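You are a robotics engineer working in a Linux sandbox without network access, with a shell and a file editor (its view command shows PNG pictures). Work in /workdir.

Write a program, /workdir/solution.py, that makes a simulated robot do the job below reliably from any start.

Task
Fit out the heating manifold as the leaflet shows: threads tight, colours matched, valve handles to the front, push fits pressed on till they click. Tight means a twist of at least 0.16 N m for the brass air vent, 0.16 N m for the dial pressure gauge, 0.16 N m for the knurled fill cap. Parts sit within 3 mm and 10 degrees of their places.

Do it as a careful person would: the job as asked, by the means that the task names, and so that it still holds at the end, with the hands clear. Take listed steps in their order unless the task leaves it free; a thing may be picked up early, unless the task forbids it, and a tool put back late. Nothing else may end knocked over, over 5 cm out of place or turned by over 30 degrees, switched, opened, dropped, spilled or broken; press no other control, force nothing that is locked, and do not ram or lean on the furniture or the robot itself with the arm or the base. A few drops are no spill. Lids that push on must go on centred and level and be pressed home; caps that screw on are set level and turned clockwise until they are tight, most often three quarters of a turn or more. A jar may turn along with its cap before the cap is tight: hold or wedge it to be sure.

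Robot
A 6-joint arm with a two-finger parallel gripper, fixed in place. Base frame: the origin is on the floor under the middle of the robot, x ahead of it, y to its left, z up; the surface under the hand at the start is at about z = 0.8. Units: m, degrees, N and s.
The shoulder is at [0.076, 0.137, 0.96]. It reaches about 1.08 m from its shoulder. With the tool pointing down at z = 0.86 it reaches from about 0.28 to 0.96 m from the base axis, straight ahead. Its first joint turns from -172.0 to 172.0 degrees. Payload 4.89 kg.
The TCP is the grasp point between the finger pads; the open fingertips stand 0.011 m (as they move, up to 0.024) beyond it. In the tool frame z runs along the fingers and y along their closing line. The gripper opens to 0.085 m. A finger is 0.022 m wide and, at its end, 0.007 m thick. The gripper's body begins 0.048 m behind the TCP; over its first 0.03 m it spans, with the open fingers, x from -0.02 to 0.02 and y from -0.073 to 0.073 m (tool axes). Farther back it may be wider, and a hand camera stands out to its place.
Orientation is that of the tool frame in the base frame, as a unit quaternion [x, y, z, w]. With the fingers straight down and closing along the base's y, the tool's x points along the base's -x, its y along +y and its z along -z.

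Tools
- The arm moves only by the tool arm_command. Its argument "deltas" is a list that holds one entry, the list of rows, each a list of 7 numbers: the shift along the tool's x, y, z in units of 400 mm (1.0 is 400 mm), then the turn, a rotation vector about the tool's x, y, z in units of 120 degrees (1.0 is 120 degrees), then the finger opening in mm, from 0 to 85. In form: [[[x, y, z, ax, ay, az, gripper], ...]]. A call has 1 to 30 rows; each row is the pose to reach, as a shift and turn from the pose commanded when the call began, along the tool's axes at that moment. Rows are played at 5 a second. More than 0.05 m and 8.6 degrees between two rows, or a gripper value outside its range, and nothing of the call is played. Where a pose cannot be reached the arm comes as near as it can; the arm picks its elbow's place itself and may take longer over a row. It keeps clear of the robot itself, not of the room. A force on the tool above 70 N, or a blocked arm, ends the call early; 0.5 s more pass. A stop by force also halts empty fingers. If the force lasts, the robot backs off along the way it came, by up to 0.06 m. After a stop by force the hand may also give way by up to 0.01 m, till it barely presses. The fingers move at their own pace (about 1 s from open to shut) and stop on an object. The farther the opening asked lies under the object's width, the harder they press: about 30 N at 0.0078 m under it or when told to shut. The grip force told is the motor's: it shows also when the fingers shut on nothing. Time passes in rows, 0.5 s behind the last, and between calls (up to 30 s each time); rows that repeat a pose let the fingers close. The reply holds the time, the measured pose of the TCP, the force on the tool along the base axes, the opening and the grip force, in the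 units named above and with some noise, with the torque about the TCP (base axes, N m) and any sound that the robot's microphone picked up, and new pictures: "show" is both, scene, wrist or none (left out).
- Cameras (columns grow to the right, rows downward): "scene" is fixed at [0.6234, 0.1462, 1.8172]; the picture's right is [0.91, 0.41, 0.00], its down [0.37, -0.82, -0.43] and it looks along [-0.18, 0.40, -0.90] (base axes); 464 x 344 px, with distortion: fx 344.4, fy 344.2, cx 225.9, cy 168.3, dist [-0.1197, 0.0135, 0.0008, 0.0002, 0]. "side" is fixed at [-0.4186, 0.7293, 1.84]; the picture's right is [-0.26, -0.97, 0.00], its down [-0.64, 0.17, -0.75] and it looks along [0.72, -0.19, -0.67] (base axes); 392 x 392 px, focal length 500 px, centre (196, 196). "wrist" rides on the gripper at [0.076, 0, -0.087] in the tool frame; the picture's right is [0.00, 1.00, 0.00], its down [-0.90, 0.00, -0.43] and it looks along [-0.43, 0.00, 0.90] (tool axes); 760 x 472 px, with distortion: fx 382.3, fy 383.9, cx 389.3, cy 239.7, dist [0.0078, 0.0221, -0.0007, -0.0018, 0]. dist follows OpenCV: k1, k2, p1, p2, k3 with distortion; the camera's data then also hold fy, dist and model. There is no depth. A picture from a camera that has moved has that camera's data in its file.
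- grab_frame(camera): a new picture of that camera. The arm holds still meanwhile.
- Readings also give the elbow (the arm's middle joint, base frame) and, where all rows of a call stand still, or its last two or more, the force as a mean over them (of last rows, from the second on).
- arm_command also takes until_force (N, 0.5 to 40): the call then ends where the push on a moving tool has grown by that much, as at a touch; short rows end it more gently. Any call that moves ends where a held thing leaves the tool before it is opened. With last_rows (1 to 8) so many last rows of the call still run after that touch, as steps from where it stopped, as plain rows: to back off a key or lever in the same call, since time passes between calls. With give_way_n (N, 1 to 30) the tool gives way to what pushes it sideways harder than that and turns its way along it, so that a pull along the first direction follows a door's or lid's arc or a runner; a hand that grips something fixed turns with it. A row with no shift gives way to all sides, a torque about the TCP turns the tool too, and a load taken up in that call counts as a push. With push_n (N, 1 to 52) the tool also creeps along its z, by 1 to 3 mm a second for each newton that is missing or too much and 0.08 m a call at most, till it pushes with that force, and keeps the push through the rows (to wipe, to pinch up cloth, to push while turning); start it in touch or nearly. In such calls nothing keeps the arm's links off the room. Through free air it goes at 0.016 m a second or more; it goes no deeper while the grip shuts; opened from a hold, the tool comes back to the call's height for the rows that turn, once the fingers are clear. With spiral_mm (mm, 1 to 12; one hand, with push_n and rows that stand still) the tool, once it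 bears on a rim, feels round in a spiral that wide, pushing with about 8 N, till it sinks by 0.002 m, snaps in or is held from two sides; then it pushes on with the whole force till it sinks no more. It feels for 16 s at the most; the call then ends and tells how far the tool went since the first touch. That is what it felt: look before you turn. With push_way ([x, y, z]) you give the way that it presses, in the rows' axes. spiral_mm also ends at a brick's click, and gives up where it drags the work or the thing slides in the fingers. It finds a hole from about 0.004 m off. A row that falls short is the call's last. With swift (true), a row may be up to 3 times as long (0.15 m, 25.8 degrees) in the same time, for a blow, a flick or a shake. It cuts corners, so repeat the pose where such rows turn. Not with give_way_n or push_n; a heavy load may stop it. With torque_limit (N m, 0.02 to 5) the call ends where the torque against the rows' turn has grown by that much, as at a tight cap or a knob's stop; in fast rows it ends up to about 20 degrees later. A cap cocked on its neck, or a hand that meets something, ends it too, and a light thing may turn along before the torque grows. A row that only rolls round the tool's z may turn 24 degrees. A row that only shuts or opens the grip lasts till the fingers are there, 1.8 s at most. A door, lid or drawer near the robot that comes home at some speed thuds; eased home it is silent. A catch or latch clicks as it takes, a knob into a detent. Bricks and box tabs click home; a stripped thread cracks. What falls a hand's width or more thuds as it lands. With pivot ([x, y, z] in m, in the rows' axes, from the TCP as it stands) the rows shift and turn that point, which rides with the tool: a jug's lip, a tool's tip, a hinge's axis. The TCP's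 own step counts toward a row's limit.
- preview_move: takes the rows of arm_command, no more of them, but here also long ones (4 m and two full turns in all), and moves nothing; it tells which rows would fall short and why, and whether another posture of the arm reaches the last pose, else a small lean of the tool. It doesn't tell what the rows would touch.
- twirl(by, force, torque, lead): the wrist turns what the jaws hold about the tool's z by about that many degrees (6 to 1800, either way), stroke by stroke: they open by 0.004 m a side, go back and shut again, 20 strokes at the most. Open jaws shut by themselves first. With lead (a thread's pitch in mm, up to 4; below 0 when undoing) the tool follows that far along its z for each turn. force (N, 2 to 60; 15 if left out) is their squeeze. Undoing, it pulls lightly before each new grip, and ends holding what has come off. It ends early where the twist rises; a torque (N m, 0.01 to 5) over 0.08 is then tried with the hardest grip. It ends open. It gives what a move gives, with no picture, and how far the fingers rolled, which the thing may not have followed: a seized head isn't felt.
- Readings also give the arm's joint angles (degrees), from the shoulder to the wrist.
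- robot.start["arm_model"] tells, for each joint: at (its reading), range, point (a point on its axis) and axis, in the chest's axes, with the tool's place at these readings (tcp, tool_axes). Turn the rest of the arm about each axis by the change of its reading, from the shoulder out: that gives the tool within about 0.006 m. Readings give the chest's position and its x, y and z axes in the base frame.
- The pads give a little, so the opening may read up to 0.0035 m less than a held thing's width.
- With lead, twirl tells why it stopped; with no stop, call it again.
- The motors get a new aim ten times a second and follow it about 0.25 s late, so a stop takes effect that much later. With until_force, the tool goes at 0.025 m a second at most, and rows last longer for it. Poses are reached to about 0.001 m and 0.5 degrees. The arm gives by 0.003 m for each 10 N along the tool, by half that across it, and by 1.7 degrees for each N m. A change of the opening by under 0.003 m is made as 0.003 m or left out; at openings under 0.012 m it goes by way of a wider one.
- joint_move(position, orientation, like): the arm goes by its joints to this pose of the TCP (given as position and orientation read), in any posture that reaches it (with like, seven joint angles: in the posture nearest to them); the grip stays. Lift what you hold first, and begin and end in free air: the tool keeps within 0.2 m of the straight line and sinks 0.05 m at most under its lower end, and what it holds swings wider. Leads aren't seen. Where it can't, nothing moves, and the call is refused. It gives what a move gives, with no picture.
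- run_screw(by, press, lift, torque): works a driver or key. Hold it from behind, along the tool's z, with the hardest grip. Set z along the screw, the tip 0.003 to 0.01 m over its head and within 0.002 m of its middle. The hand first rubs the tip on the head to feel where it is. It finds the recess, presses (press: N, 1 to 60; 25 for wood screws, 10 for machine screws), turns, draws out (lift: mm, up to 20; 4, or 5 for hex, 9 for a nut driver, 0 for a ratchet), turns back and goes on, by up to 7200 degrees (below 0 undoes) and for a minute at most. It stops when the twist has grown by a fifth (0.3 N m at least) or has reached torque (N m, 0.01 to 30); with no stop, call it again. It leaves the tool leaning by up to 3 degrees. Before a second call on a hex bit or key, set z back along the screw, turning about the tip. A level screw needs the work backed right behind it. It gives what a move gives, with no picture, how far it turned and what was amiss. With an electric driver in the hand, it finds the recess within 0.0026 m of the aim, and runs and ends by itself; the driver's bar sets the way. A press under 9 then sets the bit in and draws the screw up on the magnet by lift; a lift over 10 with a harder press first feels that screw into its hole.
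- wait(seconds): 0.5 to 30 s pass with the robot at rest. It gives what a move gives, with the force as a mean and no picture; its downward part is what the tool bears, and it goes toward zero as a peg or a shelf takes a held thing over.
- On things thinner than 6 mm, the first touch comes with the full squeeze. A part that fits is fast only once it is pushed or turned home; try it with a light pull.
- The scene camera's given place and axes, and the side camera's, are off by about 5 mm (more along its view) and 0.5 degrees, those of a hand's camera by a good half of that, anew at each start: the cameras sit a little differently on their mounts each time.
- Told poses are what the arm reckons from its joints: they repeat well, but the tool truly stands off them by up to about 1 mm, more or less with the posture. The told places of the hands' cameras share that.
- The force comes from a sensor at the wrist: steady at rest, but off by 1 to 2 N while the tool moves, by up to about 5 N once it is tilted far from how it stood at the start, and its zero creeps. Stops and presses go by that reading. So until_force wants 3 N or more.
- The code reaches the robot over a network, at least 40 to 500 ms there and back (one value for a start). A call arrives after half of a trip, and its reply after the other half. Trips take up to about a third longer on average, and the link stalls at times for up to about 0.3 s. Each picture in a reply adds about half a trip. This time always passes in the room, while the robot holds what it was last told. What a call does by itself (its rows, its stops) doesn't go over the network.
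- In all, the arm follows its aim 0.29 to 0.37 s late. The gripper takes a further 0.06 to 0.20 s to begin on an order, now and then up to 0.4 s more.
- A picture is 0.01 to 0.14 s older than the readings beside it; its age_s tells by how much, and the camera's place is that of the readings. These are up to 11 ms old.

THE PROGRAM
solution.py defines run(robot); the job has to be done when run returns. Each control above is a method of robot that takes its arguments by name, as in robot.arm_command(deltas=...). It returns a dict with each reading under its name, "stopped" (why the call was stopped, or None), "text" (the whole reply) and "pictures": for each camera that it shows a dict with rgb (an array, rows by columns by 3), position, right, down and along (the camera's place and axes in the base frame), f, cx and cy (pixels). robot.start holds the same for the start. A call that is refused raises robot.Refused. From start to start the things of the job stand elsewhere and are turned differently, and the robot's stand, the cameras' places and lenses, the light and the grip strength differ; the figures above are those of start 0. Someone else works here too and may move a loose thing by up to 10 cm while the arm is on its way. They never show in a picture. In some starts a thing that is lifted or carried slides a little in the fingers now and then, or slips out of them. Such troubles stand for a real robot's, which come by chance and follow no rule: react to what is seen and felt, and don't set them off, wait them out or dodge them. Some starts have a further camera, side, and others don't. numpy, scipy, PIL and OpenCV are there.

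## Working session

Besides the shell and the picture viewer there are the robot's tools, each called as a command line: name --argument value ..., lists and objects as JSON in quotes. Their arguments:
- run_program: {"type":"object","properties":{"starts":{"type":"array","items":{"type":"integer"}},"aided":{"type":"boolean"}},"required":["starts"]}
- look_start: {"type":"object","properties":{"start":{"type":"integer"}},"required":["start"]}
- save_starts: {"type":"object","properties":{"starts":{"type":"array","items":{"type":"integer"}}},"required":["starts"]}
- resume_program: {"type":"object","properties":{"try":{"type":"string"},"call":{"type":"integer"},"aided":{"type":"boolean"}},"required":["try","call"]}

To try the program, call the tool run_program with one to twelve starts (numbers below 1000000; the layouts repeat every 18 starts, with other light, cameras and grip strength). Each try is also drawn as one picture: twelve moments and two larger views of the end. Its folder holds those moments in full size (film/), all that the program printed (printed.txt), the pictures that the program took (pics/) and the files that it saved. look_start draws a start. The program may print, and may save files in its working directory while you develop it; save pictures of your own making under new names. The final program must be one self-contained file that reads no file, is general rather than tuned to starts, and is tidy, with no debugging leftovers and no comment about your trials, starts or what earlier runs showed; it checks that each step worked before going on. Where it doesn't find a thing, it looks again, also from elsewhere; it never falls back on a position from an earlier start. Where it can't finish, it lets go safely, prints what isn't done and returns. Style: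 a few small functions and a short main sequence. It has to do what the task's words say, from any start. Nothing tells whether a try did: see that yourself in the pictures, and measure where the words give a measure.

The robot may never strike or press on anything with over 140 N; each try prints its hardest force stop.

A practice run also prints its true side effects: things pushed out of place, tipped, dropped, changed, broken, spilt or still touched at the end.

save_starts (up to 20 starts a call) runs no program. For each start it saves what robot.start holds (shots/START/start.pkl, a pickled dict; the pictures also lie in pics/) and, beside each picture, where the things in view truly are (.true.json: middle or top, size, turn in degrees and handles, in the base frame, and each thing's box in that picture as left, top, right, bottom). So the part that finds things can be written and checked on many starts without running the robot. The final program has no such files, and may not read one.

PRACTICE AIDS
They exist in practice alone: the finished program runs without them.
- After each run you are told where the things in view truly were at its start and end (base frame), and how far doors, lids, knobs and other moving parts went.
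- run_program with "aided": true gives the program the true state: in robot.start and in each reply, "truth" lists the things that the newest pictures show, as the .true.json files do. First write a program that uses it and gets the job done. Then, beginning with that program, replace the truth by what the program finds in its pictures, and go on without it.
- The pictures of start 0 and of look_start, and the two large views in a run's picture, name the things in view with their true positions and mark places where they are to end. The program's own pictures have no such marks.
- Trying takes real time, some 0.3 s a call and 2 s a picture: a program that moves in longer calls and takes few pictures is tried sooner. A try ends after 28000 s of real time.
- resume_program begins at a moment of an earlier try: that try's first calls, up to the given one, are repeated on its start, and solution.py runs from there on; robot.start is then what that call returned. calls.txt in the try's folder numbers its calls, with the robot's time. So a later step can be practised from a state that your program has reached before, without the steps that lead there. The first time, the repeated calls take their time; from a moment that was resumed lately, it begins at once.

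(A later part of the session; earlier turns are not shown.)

View /workdir/v/a.png

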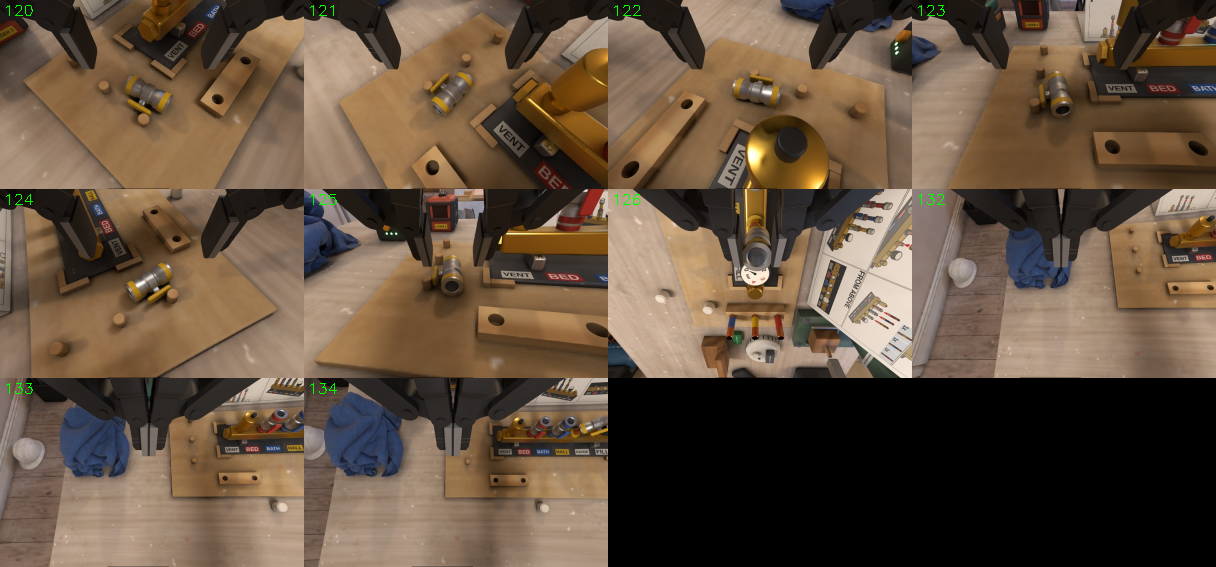

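```bash
cd /workdir; md5sum solution.py dev/final_v1.py; wc solution.py; ls runs | tail -12
```

```text
51cda3b9103ec71e17bac98671e6a664  solution.py
51cda3b9103ec71e17bac98671e6a664  dev/final_v1.py
 1475  9618 75473 solution.py
019_start133
019_start134
019_start137
019_start143
020_start129
020_start130
020_start135
020_start138
020_start139
020_start140
020_start141
020_start142
```

```bash
cd /workdir; sed -n 1,520p solution.py
```

```text
"""Fit out a heating manifold: screw in vent, gauge and fill cap, then press on valves, tails and caps.

Poses are 4 x 4 matrices in the base frame, often stacked. The manifold's frame lies on its base plate, x along the
ports and y away from the labels. A part's frame lies in the middle of its foot, z along its axis.
"""
from dataclasses import dataclass
from functools import cached_property
from typing import NamedTuple

import cv2
import numpy as np
from scipy.optimize import least_squares
from scipy.spatial import cKDTree
from scipy.spatial.transform import Rotation

MM = 0.001
X, Y, Z = np.eye(3)


class Trouble(Exception):
    """A step did not work out."""


# ---------------------------------------------------------------- geometry

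def norm(v):
    return np.linalg.norm(v, axis=-1)


def unit(v):
    return v / np.maximum(norm(v), 1e-12)[..., None]


def dot(a, b):
    return (a * b).sum(-1)


def angle(a, b):
    return np.degrees(np.arccos(np.clip(dot(unit(a), unit(b)), -1, 1)))


def frame(origin, x=X, z=Z):
    """The pose at origin with this z axis and its x axis as near to x as can be."""
    origin, x, z = np.broadcast_arrays(origin, x, unit(z))
    y = unit(np.cross(z, x))
    pose = np.zeros(origin.shape[:-1] + (4, 4))
    pose[..., :3, :] = np.stack([np.cross(y, z), y, z, origin], -1)
    pose[..., 3, 3] = 1
    return pose


def shift(vector):
    return frame(np.asarray(vector, float))


def turn(axis, degrees):
    return step(np.concatenate(np.broadcast_arrays(0 * X, np.radians(degrees)[..., None] * axis), -1))


def step(six):
    """The pose for a shift and a rotation vector."""
    pose = shift(six[..., :3])
    pose[..., :3, :3] = Rotation.from_rotvec(six[..., 3:].reshape(-1, 3)).as_matrix().reshape(six.shape[:-1] + (3, 3))
    return pose


def step_between(a, b):
    between = np.linalg.inv(a) @ b
    return np.r_[between[:3, 3], Rotation.from_matrix(between[:3, :3]).as_rotvec()]


def place(pose, points):
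    return points @ np.swapaxes(pose[..., :3, :3], -1, -2) + pose[..., None, :3, 3]


def local(pose, points):
    return (points - pose[..., None, :3, 3]) @ pose[..., :3, :3]


def origin(pose):
    return pose[..., :3, 3]


def axis(pose, index=2):
    return pose[..., :3, index]


def heading(pose):
    return np.degrees(np.arctan2(pose[..., 1, 0], pose[..., 0, 0]))


def grid(*ranges):
    return np.stack(np.meshgrid(*ranges, indexing="ij"), -1).reshape(-1, len(ranges)).astype(float)


def around(count):
    """Unit vectors all round the z axis."""
    return axis(turn(Z, np.arange(count) * 360 / count), 0)


DOWN = frame(0 * X, -Y, -Z)  # fingers down, camera on the front side


# ---------------------------------------------------------------- the arm's shape

UPPER_ARM, FOREARM, SIDE_STEP, WRIST, HAND = 0.425, 0.392, 0.134, 0.100, 0.242
JOINT_LIMITS = np.array([[-165, -90, 14, -60, 22, -168], [165, 105, 150, 250, 158, 168]])


def joints_for(base, tool):
    """The joint angles for tool poses, elbow up; NaN where a pose is out of comfortable reach."""
    wrist = origin(tool) - HAND * axis(tool) - base
    with np.errstate(invalid="ignore"):
        pan = np.arctan2(wrist[..., 1], wrist[..., 0]) - np.arcsin(SIDE_STEP / norm(wrist[..., :2]))
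        ahead = np.stack([np.cos(pan), np.sin(pan), 0 * pan], -1)
        side = np.cross(Z, ahead)
        link = unit(np.cross(axis(tool), side))
        out, up = dot(wrist - WRIST * link, ahead), (wrist - WRIST * link)[..., 2]
        elbow = np.arccos((out ** 2 + up ** 2 - UPPER_ARM ** 2 - FOREARM ** 2) / (2 * UPPER_ARM * FOREARM))
        lift = np.arctan2(out, up) - np.arctan2(FOREARM * np.sin(elbow), UPPER_ARM + FOREARM * np.cos(elbow))
        pitch = lift + elbow + np.arctan2(link[..., 2], dot(link, ahead))
        swing = np.arccos(np.clip(dot(axis(tool), side), -1, 1))
        roll = np.arctan2(dot(link, axis(tool, 1)), -dot(link, axis(tool, 0)))
    joints = np.degrees(np.stack([pan, lift, elbow, pitch, swing, roll], -1))
    within = ((joints >= JOINT_LIMITS[0]) & (joints <= JOINT_LIMITS[1])).all(-1)
    return np.where(within[..., None], joints, np.nan)


def links_at(base, joints):
    """The poses of the elbow, the two wrist joints and the tool."""
    pan, lift, elbow, pitch, swing, roll = np.moveaxis(joints, -1, 0)
    at_elbow = shift(base) @ turn(Z, pan) @ turn(Y, lift) @ shift(UPPER_ARM * Z) @ turn(Y, elbow)
    at_pitch = at_elbow @ shift(FOREARM * Z) @ turn(Y, -pitch)
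    at_swing = at_pitch @ shift(WRIST * X + SIDE_STEP * Y) @ turn(X, 90 - swing)
    return at_elbow, at_pitch, at_swing, at_swing @ turn(Y, 180) @ shift(HAND * Z) @ turn(Z, roll)


def tip_length(opening):
    """How far the fingertips stand beyond the TCP."""
    return np.sqrt(0.0572 ** 2 - (opening / 2 - 0.0049) ** 2) - 0.0325


def hand_balls(opening):
    """Balls (x, y, z, radius) in the tool frame that fill fingers, gripper and camera."""
    finger = [(x, 3.7, -z, 4.2) for x in (-7.5, 0, 7.5) for z in (3.7, 10, 17, 24, 31)]
    finger += [(x, y, -z, 7.5) for x in (-7, 7) for y, z in ((8, 34), (16, 43), (26, 51), (8, 47))]
    finger = np.array(finger) * MM + [0, opening / 2, tip_length(opening), 0]
    knuckle = np.array([(x, y + k * opening / MM, z, 13) for x in (-7, 7)
                        for y, k, z in ((30, 0.36, -45), (42, 0.22, -60), (45, 0.12, -78), (12, 0.3, -55))]) * MM
    body = [(0, 0, z, 41) for z in (-100, -125, -150, -180, -210)]
    camera = [(50, 0, -125, 22), (80, 0, -108, 30)]
    half = np.vstack([finger, knuckle])
    return np.vstack([half, half * [1, -1, 1, 1], np.array(body + camera) * MM])


def arm_balls(base, joints, balls):
    """The centres and radii of the given balls on the tool and of balls along wrist and forearm."""
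    at_elbow, at_pitch, at_swing, tool = links_at(base, joints)
    centres = [place(tool, balls[:, :3]), place(at_elbow, np.outer([0.1, 0.17, 0.24, 0.31], Z)),
               place(at_pitch, np.outer([-0.02, 0.04, 0.09, 0.134], Y)), place(at_swing, np.outer([-0.05, 0], X))]
    return np.concatenate(centres, -2), np.r_[balls[:, 3], np.full(10, 0.058)]


# ---------------------------------------------------------------- pictures

CONTRAST = np.float32([1, 2, 1.5])  # how much a step in each of the three tones counts
MOUNT_SPREAD = np.repeat([3 * MM, 0.006], 3)
COLOURS = ("red", "blue", "yellow")
MATERIALS = {  # how common; mean and spread of the tones, counted from the kit board's; how redness goes with warmth
    "board": (3, (0, 0, 0), (0.22, 0.017, 0.06), 0.46),
    "table": (3, (0.16, -0.08, -0.185), (0.18, 0.011, 0.027), 0.68),
    "brass": (1, (-0.63, 0.14, 0.7), (0.3, 0.035, 0.19), 0.29),
    "copper": (1, (-0.83, 0.46, 0.41), (0.21, 0.07, 0.2), 0.5),
    "steel": (1, (-0.35, -0.095, -0.21), (0.32, 0.04, 0.12), 0.54),
    "white": (1, (0.27, -0.13, -0.217), (0.24, 0.013, 0.036), 0.65),
    "black": (1, (-1.15, -0.09, -0.2), (0.35, 0.033, 0.1), 0.51),
    "red": (1, (-0.98, 0.8, 0), (0.24, 0.14, 0.085), 0.17),
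    "blue": (1, (-0.82, -0.41, -0.7), (0.2, 0.05, 0.11), 1.0),
    "yellow": (1, (-0.62, 0.085, 1.0), (0.28, 0.034, 0.35), 0.05),
    "any": (3, (-0.5, 0.05, 0), (0.8, 0.25, 0.5), 0.4)}


class View:
    """A picture with its camera. mount corrects the told camera pose; the hand's balls mark what the hand hides."""

    def __init__(self, picture, mount=np.eye(4), balance=0.0, tool=None, opening=0.0):
        self.told = frame(np.array(picture["position"]), np.array(picture["right"]), np.array(picture["along"]))
        self.focal = np.array([picture["f"], picture.get("fy", picture["f"])])
        self.centre = np.array([picture["cx"], picture["cy"]])
        self.lens = picture.get("dist", np.zeros(5))
        self.camera, self.tool, self.opening = self.told @ mount, tool, opening
        self.rgb, self.balance = picture["rgb"], balance
        self.free = np.zeros(self.rgb.shape[:2], np.uint8)
        self.free[3:-3, 3:-3] = 1
        if tool is not None:
            balls = hand_balls(opening)
            centres = place(tool, balls[:, :3])
            for pixel, depth, radius in zip(self.project(centres), local(self.camera, centres)[:, 2], balls[:, 3]):
                if depth > 0.04:
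                    cv2.circle(self.free, np.int32(pixel).tolist(), int(self.focal[0] * radius / depth), 0, -1)

    @cached_property
    def tones(self):
        return tones(self.rgb, 0.7) - np.float32(self.balance)

    @cached_property
    def likeness(self):
        """For each material and pixel: how much the pixel's tones speak for it, as 40 times a logarithm."""
        odds, shares = [], np.float32([material[0] for material in MATERIALS.values()])
        for _, mean, spread, slope in MATERIALS.values():
            scale = np.float32([[1, 0, 0], [0, 1, 0], [0, -slope, 1]] / np.array(spread))
            off = (self.tones - np.float32(mean)) @ scale
            odds.append((1 + off ** 2 @ np.full(3, 0.1, np.float32)) ** -6.5 / float(np.prod(spread)))
        odds[-1] = np.tensordot(shares / shares.sum(), odds, 1)
        likeness = np.int8(np.log(np.clip(odds / odds[-1], 0.14, 20)) * 40)
        for index, name in enumerate(MATERIALS):
            if name in COLOURS:
                likeness[index] = cv2.dilate(np.int16(likeness[index]), np.ones((3, 3)))
            if name == "steel":
                likeness[index] = np.maximum(likeness[index], -25)
        return likeness

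    def evidence(self, pixels, materials):
        """The likeness at the pixels to the materials with these numbers, and whether the pixels show the room."""
        column, row = np.moveaxis(np.int32(pixels + 0.5).clip(0, np.subtract(self.free.shape[::-1], 1)), -1, 0)
        return self.likeness[materials, row, column] / np.float32(40), self.free[row, column]

    def project(self, points):
        return self.pixels((points - origin(self.camera)) @ self.camera[:3, :3])

    def pixels(self, seen):
        """Where points in the camera's frame show in the picture."""
        x, y = np.moveaxis(np.clip(seen[..., :2] / np.maximum(seen[..., 2:], 1e-6), -1.5, 1.5), -1, 0)
        k1, k2, p1, p2, k3 = self.lens
        r = x * x + y * y
        gain = 1 + r * (k1 + r * (k2 + r * k3)) + 2 * p1 * y + 2 * p2 * x
        return np.stack([x * gain + p2 * r, y * gain + p1 * r], -1) * self.focal + self.centre


def sample(image, pixels):
    """The image's values at pixel positions of any shape; zero outside."""
    flat = np.float32(pixels).reshape(-1, 2)
    rows = np.pad(flat, ((0, 1024 - len(flat) % 1024), (0, 0))).reshape(-1, 1024, 2)
    values = cv2.remap(image, rows, None, cv2.INTER_LINEAR)
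    return values.reshape(-1, *image.shape[2:])[:len(flat)].reshape(pixels.shape[:-1] + image.shape[2:])


def tones(rgb, blur):
    """Brightness, redness and warmth on a logarithmic scale, so that shade changes only the first."""
    r, g, b = np.moveaxis(np.log(cv2.GaussianBlur(np.float32(rgb), (0, 0), blur) + 8), -1, 0)
    return np.stack([(r + g + b) / 3, r - g, g - b], -1)


def edges_near(view, points, tangents, reach):
    """For points of an outline: the edge pixels next to them, the outline's normals there and the edges' strength."""
    pixels = view.project(points)
    along = unit(view.project(points + tangents * 1e-4) - pixels)
    across, offsets = along[:, ::-1] * [1, -1], np.arange(-reach - 0.8, reach + 0.81, 0.2)
    line = pixels[:, None] + across[:, None] * offsets[:, None]
    profile = sum(sample(view.tones, line + k * along[:, None]) for k in (-1, 0, 1)) / 3
    strength, offsets = norm((profile[:, 8:] - profile[:, :-8]) * CONTRAST), offsets[4:-4]
    peaks = (strength >= np.roll(strength, 1, 1)) & (strength >= np.roll(strength, -1, 1))
    peaks[:, [0, -1]] = False
    best = np.argmax(peaks * np.sqrt(strength) * np.exp(-(offsets / reach) ** 2), 1)
    edges = pixels + across * offsets[best, None]
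    askew = norm((sample(view.tones, edges + 0.8 * along) - sample(view.tones, edges - 0.8 * along)) * CONTRAST)
    return edges, across, ((peaks * strength)[np.arange(len(best)), best] - 1.5 * askew) * sample(view.free, pixels)


def fit(views, outline, pose, pivot, spread, reaches, mount=None):
    """Moves a model until its outline lies on the edges in the views; with mount, corrects the camera's mount too.

    spread says how far the model may shift along and turn about the axes of pivot (m, radians). Returns the pose,
    the mount and the share of the outline that lies on edges.
    """
    start, held = np.eye(4) if mount is None else mount, np.linalg.inv(pivot) @ pose
    spread = np.r_[spread, np.zeros(6) if mount is None else MOUNT_SPREAD] + 1e-9
    change, nudges = np.zeros(12), np.vstack([np.zeros(12), 1e-5 * np.eye(12)])
    for reach in reaches:
        trials = change + nudges
        poses, remounts = pivot @ step(trials[:, :6]) @ held, step(-change[6:]) @ step(trials[:, 6:])
        slopes, misses, weights, shown = [], [], [], 0
        for view in views:
            if mount is not None:
                view.camera = view.told @ start @ step(change[6:])
            points, tangents = outline(local(poses[0], origin(view.camera)[None])[0])
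            shown += sample(view.free, view.project(place(poses[0], points))).sum()
            edge, across, strength = edges_near(view, place(poses[0], points), tangents @ poses[0, :3, :3].T, reach)
            miss = dot(view.pixels(local(view.camera @ remounts, place(poses, points))) - edge, across)
            slopes.append((miss[1:] - miss[0]).T / 1e-5 * spread)
            misses.append(miss[0])
            weights.append(np.clip((strength - 0.01) / 0.08, 0, 1))
        slopes, misses, weights = map(np.concatenate, (slopes, misses, weights))
        move = np.zeros(12)
        for _ in range(4):
            trust = weights / (1 + ((misses + slopes @ move) / max(0.5, reach / 4)) ** 2) ** 2 / max(1, reach / 2) ** 2
            move = -np.linalg.solve(slopes.T * trust @ slopes + np.eye(12), slopes.T * trust @ misses + change / spread)
        change = change + move * spread
    support = (weights * (abs(misses + slopes @ move) < 0.8)).sum() / max(shown, 20)
    return pivot @ step(change[:6]) @ held, start @ step(change[6:]), support


# ---------------------------------------------------------------- the manifold

TABLE, BOARD = -15.5 * MM, -6.5 * MM  # heights in the manifold's frame
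PORTS = (np.arange(6) - 2.5) * 58 * MM
LABEL_Y, LABEL_HALF = -36 * MM, np.array([20, 9]) * MM
LABEL_COLOURS = [(125, 118, 108)] + [(135, 55, 50), (60, 80, 115), (120, 90, 20)] + [(125, 118, 108)] * 2
PLATE_COLOUR = (45, 43, 42)
BOSS, STUB = np.array([(62.9, 12), (62.9, 6.8)]) * MM, np.array([(76, 7.5), (56.9, 12.3)]) * MM  # (height, radius)
RIMS = [BOSS, STUB, STUB, STUB, BOSS, np.array([(67.5, 5.8)]) * MM]


def label_strip(pixel):
    """The row of labels as it looks from above."""
    x, y = np.meshgrid(np.arange(-0.174, 0.1741, pixel), np.arange(-0.012, 0.0121, pixel))
    strip = np.full(x.shape + (3,), PLATE_COLOUR, np.float32)
    for port, colour in zip(PORTS, LABEL_COLOURS):
        strip[(abs(x - port) < LABEL_HALF[0]) & (abs(y) < LABEL_HALF[1])] = colour
    return tones(strip, 0.7)


def match_labels(view, middle, reach, yaws, pixel):
    """The best match of the label strip within reach of middle: its score and the manifold's pose."""
    strip, steps = label_strip(pixel) * CONTRAST, np.arange(-reach - 0.18, reach + 0.18, pixel)
    picture = tones(view.rgb, 1.1) * CONTRAST
    flat = np.stack(np.broadcast_arrays(steps, steps[abs(steps) < reach + 0.02, None], 0), -1)
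    best = (-1, None)
    for yaw in yaws:
        plane = shift(middle) @ turn(Z, yaw)
        scores = cv2.matchTemplate(sample(picture, view.project(place(plane, flat))), strip, cv2.TM_CCOEFF_NORMED)
        _, score, _, (column, row) = cv2.minMaxLoc(scores)
        if score > best[0]:
            found = flat[row + len(strip) // 2, column + strip.shape[1] // 2]
            best = (score, plane @ shift(found - LABEL_Y * Y))
    return best


def spot_manifold(view, height):
    """Searches a whole picture for the manifold: the score and its pose."""
    eye, along = origin(view.camera), axis(view.camera)
    middle = eye + along * (height - eye[2]) / min(along[2], -0.3)
    pose = match_labels(view, middle, 0.5, np.arange(0, 360, 4.0), 4 * MM)[1]
    return match_labels(view, origin(pose @ shift(LABEL_Y * Y)), 0.02, heading(pose) + np.arange(-4, 4.1, 0.5), 2 * MM)


def manifold_outline(eye):
    """Points and tangents on the labels' borders and on the rims of the ports."""
    x, y = np.linspace(-0.85, 0.85, 8), np.linspace(-0.7, 0.7, 4)
    border = np.vstack([grid(x, [-1, 1], [0]), grid([-1, 1], y, [0])]) * [*LABEL_HALF, 0] + LABEL_Y * Y
    sides = np.repeat([X, Y], [16, 8], 0)
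    points, tangents = [], []
    for port, rims in zip(PORTS, RIMS):
        hidden = border[:, 1] + (eye[1] - border[:, 1]) * 0.05 / eye[2] > -0.017
        points.append(border[~hidden] + port * X)
        tangents.append(sides[~hidden])
        for height, radius in rims:
            points.append(around(20) * radius + [port, 0, height])
            tangents.append(np.cross(Z, around(20)))
    return np.vstack(points), np.vstack(tangents)


def calibrate(views, rough):
    """The manifold's pose and the correction of the hand camera's mount, from views at different angles."""
    ends, spread = grid(PORTS[[0, 5]], [LABEL_Y], [0]), np.array([0.02, 0.02, 0.01, 1e-9, 1e-9, 0.05])
    matches = [match_labels(view, origin(rough @ shift(LABEL_Y * Y)), 0.035, heading(rough) + np.arange(-2, 2.1, 0.5),
                            1.5 * MM) for view in views]
    seen = [(view, view.project(place(pose, ends))) for view, (score, pose) in zip(views, matches) if score > 0.62]
    if len(seen) < 4:
        raise Trouble("the manifold's labels were not seen well enough")

    def misses(change):
        points, mount = place(rough @ step(change[:6] * spread), ends), step(change[6:] * MOUNT_SPREAD)
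        return np.r_[np.ravel([view.pixels(local(view.told @ mount, points)) - at for view, at in seen]), change]

    change = least_squares(misses, np.zeros(12), loss="soft_l1").x
    pose = rough @ step(change[:6] * spread)
    return fit(views, manifold_outline, pose, pose, spread, [4, 3, 3, 2, 2], step(change[6:] * MOUNT_SPREAD))[:2]


def manifold_skin():
    """Points on the manifold's body, ports and base plate, and on the corner blocks of its cradle."""
    along, block = np.arange(-0.178, 0.18, 0.004), np.linspace(0, 0.04, 14)
    points = [grid(along, np.linspace(-0.016, 0.016, 9), [0.0525]), grid(along, [-0.016, 0.016], [0.025, 0.035, 0.045]),
              grid(along, np.linspace(-0.05, 0.05, 21), [0]),
              grid(np.r_[0.151 + block, -0.151 - block], np.r_[0.019 + block, -0.019 - block], [0.002])]
    for port, rims in zip(PORTS, RIMS):
        points += [around(16) * radius + [port, 0, height] for height, radius in rims]
    return np.vstack(points)


# ---------------------------------------------------------------- the parts

class Shape:
    """A turned part. Its profile runs from foot to top: height and radius in mm, and the material that follows.

    telling names the materials to search for, hold the heights between which the fingers may take it, and sure
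    the quality from which a fit is believed. A valve's handle is a box, given by its middle and half its size.
    sunk is how deep the part stands in a hole, out of sight; whole is the same shape with nothing hidden.
    """

    def __init__(self, profile, telling, hold, sure, handle=None, sunk=0.0):
        self.whole = Shape(profile, telling, hold, sure, handle) if sunk else self
        self.profile, self.handle, self.sunk = np.array([row[:2] for row in profile]) * MM, handle, sunk
        self.length, self.radius = self.profile.max(0)
        self.middle, self.hold, self.sure = self.length / 2 * Z, np.array(hold) * MM, sure
        spots = []
        for start, end, row in zip(self.profile, self.profile[1:], profile):
            count = int(norm(end - start) / 0.0025) + 1
            piece = (end - start) / count
            spots += [(*start + piece * (k + 0.5), *unit(piece), norm(piece), row[2]) for k in range(count)]
        *columns, materials = zip(*spots)
        self.spots = np.array(columns)  # height, radius, slope along z and outward, length
        height, radius, rise, spread, length = self.spots
        area = np.cumsum(radius * length)
        picks = np.searchsorted(area, np.linspace(0, area[-1], 242)[1:-1])
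        outward = axis(turn(Z, np.arange(len(picks)) * 137.5), 0)
        self.skin = outward * radius[picks, None] + np.outer(height[picks], Z)
        self.normals = outward * rise[picks, None] - np.outer(spread[picks], Z)
        materials = np.where(height < sunk, "any", materials)[picks].tolist()
        if handle is not None:
            faces = np.repeat([X, -X, Y, -Y], 12, 0)
            across = np.tile(grid([0], [0], np.linspace(-0.9, 0.9, 12)), (4, 1))
            self.skin = np.vstack([self.skin, handle[0] + handle[1] * (faces + across)])
            self.normals, materials = np.vstack([self.normals, faces]), materials + [telling[0]] * len(faces)
        self.materials = np.array([list(MATERIALS).index(name) for name in materials])
        self.telling = [list(MATERIALS).index(name) for name in telling]
        self.patches = np.float32([np.equal(materials, name) for name in sorted(set(materials) - {"any"})]).T

    def seen_at(self, pose):
        return self if axis(pose)[2] > 0.9 else self.whole

    def contains(self, points, margin):
        """Whether points lie in the part when that is made so much thicker."""
        height, radii = points[..., 2], self.profile[1:-1]
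        inside = norm(points[..., :2]) < np.interp(height, *radii.T) + margin
        inside &= abs(height - self.length / 2) < self.length / 2 + margin
        if self.handle is not None:
            inside |= (abs(points - self.handle[0]) < self.handle[1] + margin).all(-1)
        return inside

    def outline(self, eye):
        """Points and tangents on the rims and the silhouette that show from the eye."""
        rims = self.profile[1:-1]
        points = [(around(24) * rims[:, 1, None, None] + Z * rims[:, 0, None, None]).reshape(-1, 3)]
        tangents = [np.tile(np.cross(Z, around(24)), (len(rims), 1))]
        height, radius, rise, spread, _ = self.spots[:, self.spots[2] > 0.3]
        cosine = (radius + spread / rise * (eye[2] - height)) / max(norm(eye[:2]), 1e-6)
        for side in (1, -1):
            bearing = np.arctan2(eye[1], eye[0]) + side * np.arccos(np.clip(cosine, -1, 1))
            outward = np.stack([np.cos(bearing), np.sin(bearing), 0 * bearing], -1)
            points.append((outward * radius[:, None] + np.outer(height, Z))[abs(cosine) < 1])
            tangents.append((outward * spread[:, None] + np.outer(rise, Z))[abs(cosine) < 1])
        if self.handle is not None:
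            for index, count in ((1, 3), (2, 10)):
                ranges = [np.linspace(-0.7, 0.7, count) if k == index else (-1, 1) for k in range(3)]
                points.append(self.handle[0] + self.handle[1] * grid(*ranges))
                tangents.append(np.tile(np.eye(3)[index], (4 * count, 1)))
        points, tangents = np.vstack(points), np.vstack(tangents)
        rays = points + unit(eye - points) * np.array([1, 2, 4, 7, 11, 16, 23, 32])[:, None, None] * MM
        shown = ~self.contains(rays, -0.15 * MM).any(0) & (points[:, 2] >= self.sunk)
        return points[shown], tangents[shown]


def valve(colour):
    return Shape([(0, 0, "any"), (0, 8.3, "steel"), (0, 12.7, "steel"), (3, 13.2, colour), (10, 13.2, "steel"),
                  (23, 11.3, "steel"), (24.5, 13, "steel"), (35.5, 13, "steel"), (37, 11.3, "steel"),
                  (50, 13.2, colour), (57, 13.2, "steel"), (60, 12.7, "steel"), (60, 8.3, "any"), (60, 0, "")],
                 [colour, "steel"], (0, 60), 0.85, np.array([[22.7, 0, 30], [2.3, 6, 15.7]]) * MM)


def tail(colour):
    return Shape([(0, 0, "any"), (0, 7.5, "copper"), (35, 7.5, colour), (65, 7.5, "copper"), (90, 7.5, "copper"),
                  (90, 6.4, "any"), (90, 0, "")], [colour, "copper"], (50, 90), 1.1, sunk=0.036)


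VENT = Shape([(0, 0, "brass"), (0, 5.8, "brass"), (10, 5.8, "brass"), (10, 10.3, "brass"), (18, 10.3, "brass"),
              (22, 15.8, "brass"), (55, 15.8, "brass"), (59.5, 4.7, "black"), (67, 4.7, "black"), (67, 0, "")],
             ["brass"], (22, 55), 0.85)
GAUGE = Shape([(0, 0, "brass"), (0, 5.8, "brass"), (10, 5.8, "brass"), (10, 9.3, "brass"), (24, 9.3, "black"),
               (24, 21.8, "black"), (43, 21.8, "black"), (44, 20.4, "white"), (44, 0, "")],
              ["black", "white"], (24, 43), 0.72)
FILL_CAP = Shape([(0, 0, "black"), (0, 5.5, "brass"), (0, 13.2, "brass"), (15, 13.2, "brass"), (17, 11.3, "brass"),
                  (17, 0, "")], ["brass"], (1, 15), 1.15)
CAP = Shape([(0, 0, "any"), (0, 8.3, "white"), (0, 11.8, "white"), (2, 12.4, "any"), (5.5, 12.4, "white"),
             (22.5, 12.4, "white"), (26, 9.7, "white"), (26, 0, "")], ["white"], (2, 23), 1.33)


@dataclass(eq=False)
class Part:
    """One part of the job. Its foot meets the port at the height entry, slips in to ready and is home at seat.

    quality tells how well it was seen at its pose, hidden that it does not show from where the hand sets out for it.
    """
    name: str
    shape: Shape
    port: int
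    entry: float
    ready: float
    seat: float
    threaded: bool = False
    pose: np.ndarray = None
    quality: float = 0.0
    hidden: bool = False
    in_port: bool = False
    fast: bool = False
    done: bool = False


def leaflet():
    """The parts in the order of the leaflet's steps."""
    colours = list(enumerate(["red", "blue", "yellow"], 1))
    return ([Part("air vent", VENT, 0, 0.0629, 0.0585, 0.0535, True),
             Part("pressure gauge", GAUGE, 4, 0.0629, 0.0585, 0.0535, True),
             Part("fill cap", FILL_CAP, 5, 0.0675, 0.0615, 0.0565, True)]
            + [Part(f"{colour} valve", valve(colour), port, 0.076, 0.064, 0.0575) for port, colour in colours]
            + [Part(f"{colour} tail", tail(colour), port, 0.1175, 0.0985, 0.0975) for port, colour in colours]
            + [Part(f"cap on the {colour} tail", CAP, port, 0.1875, 0.169, 0.1675) for port, colour in colours])
```

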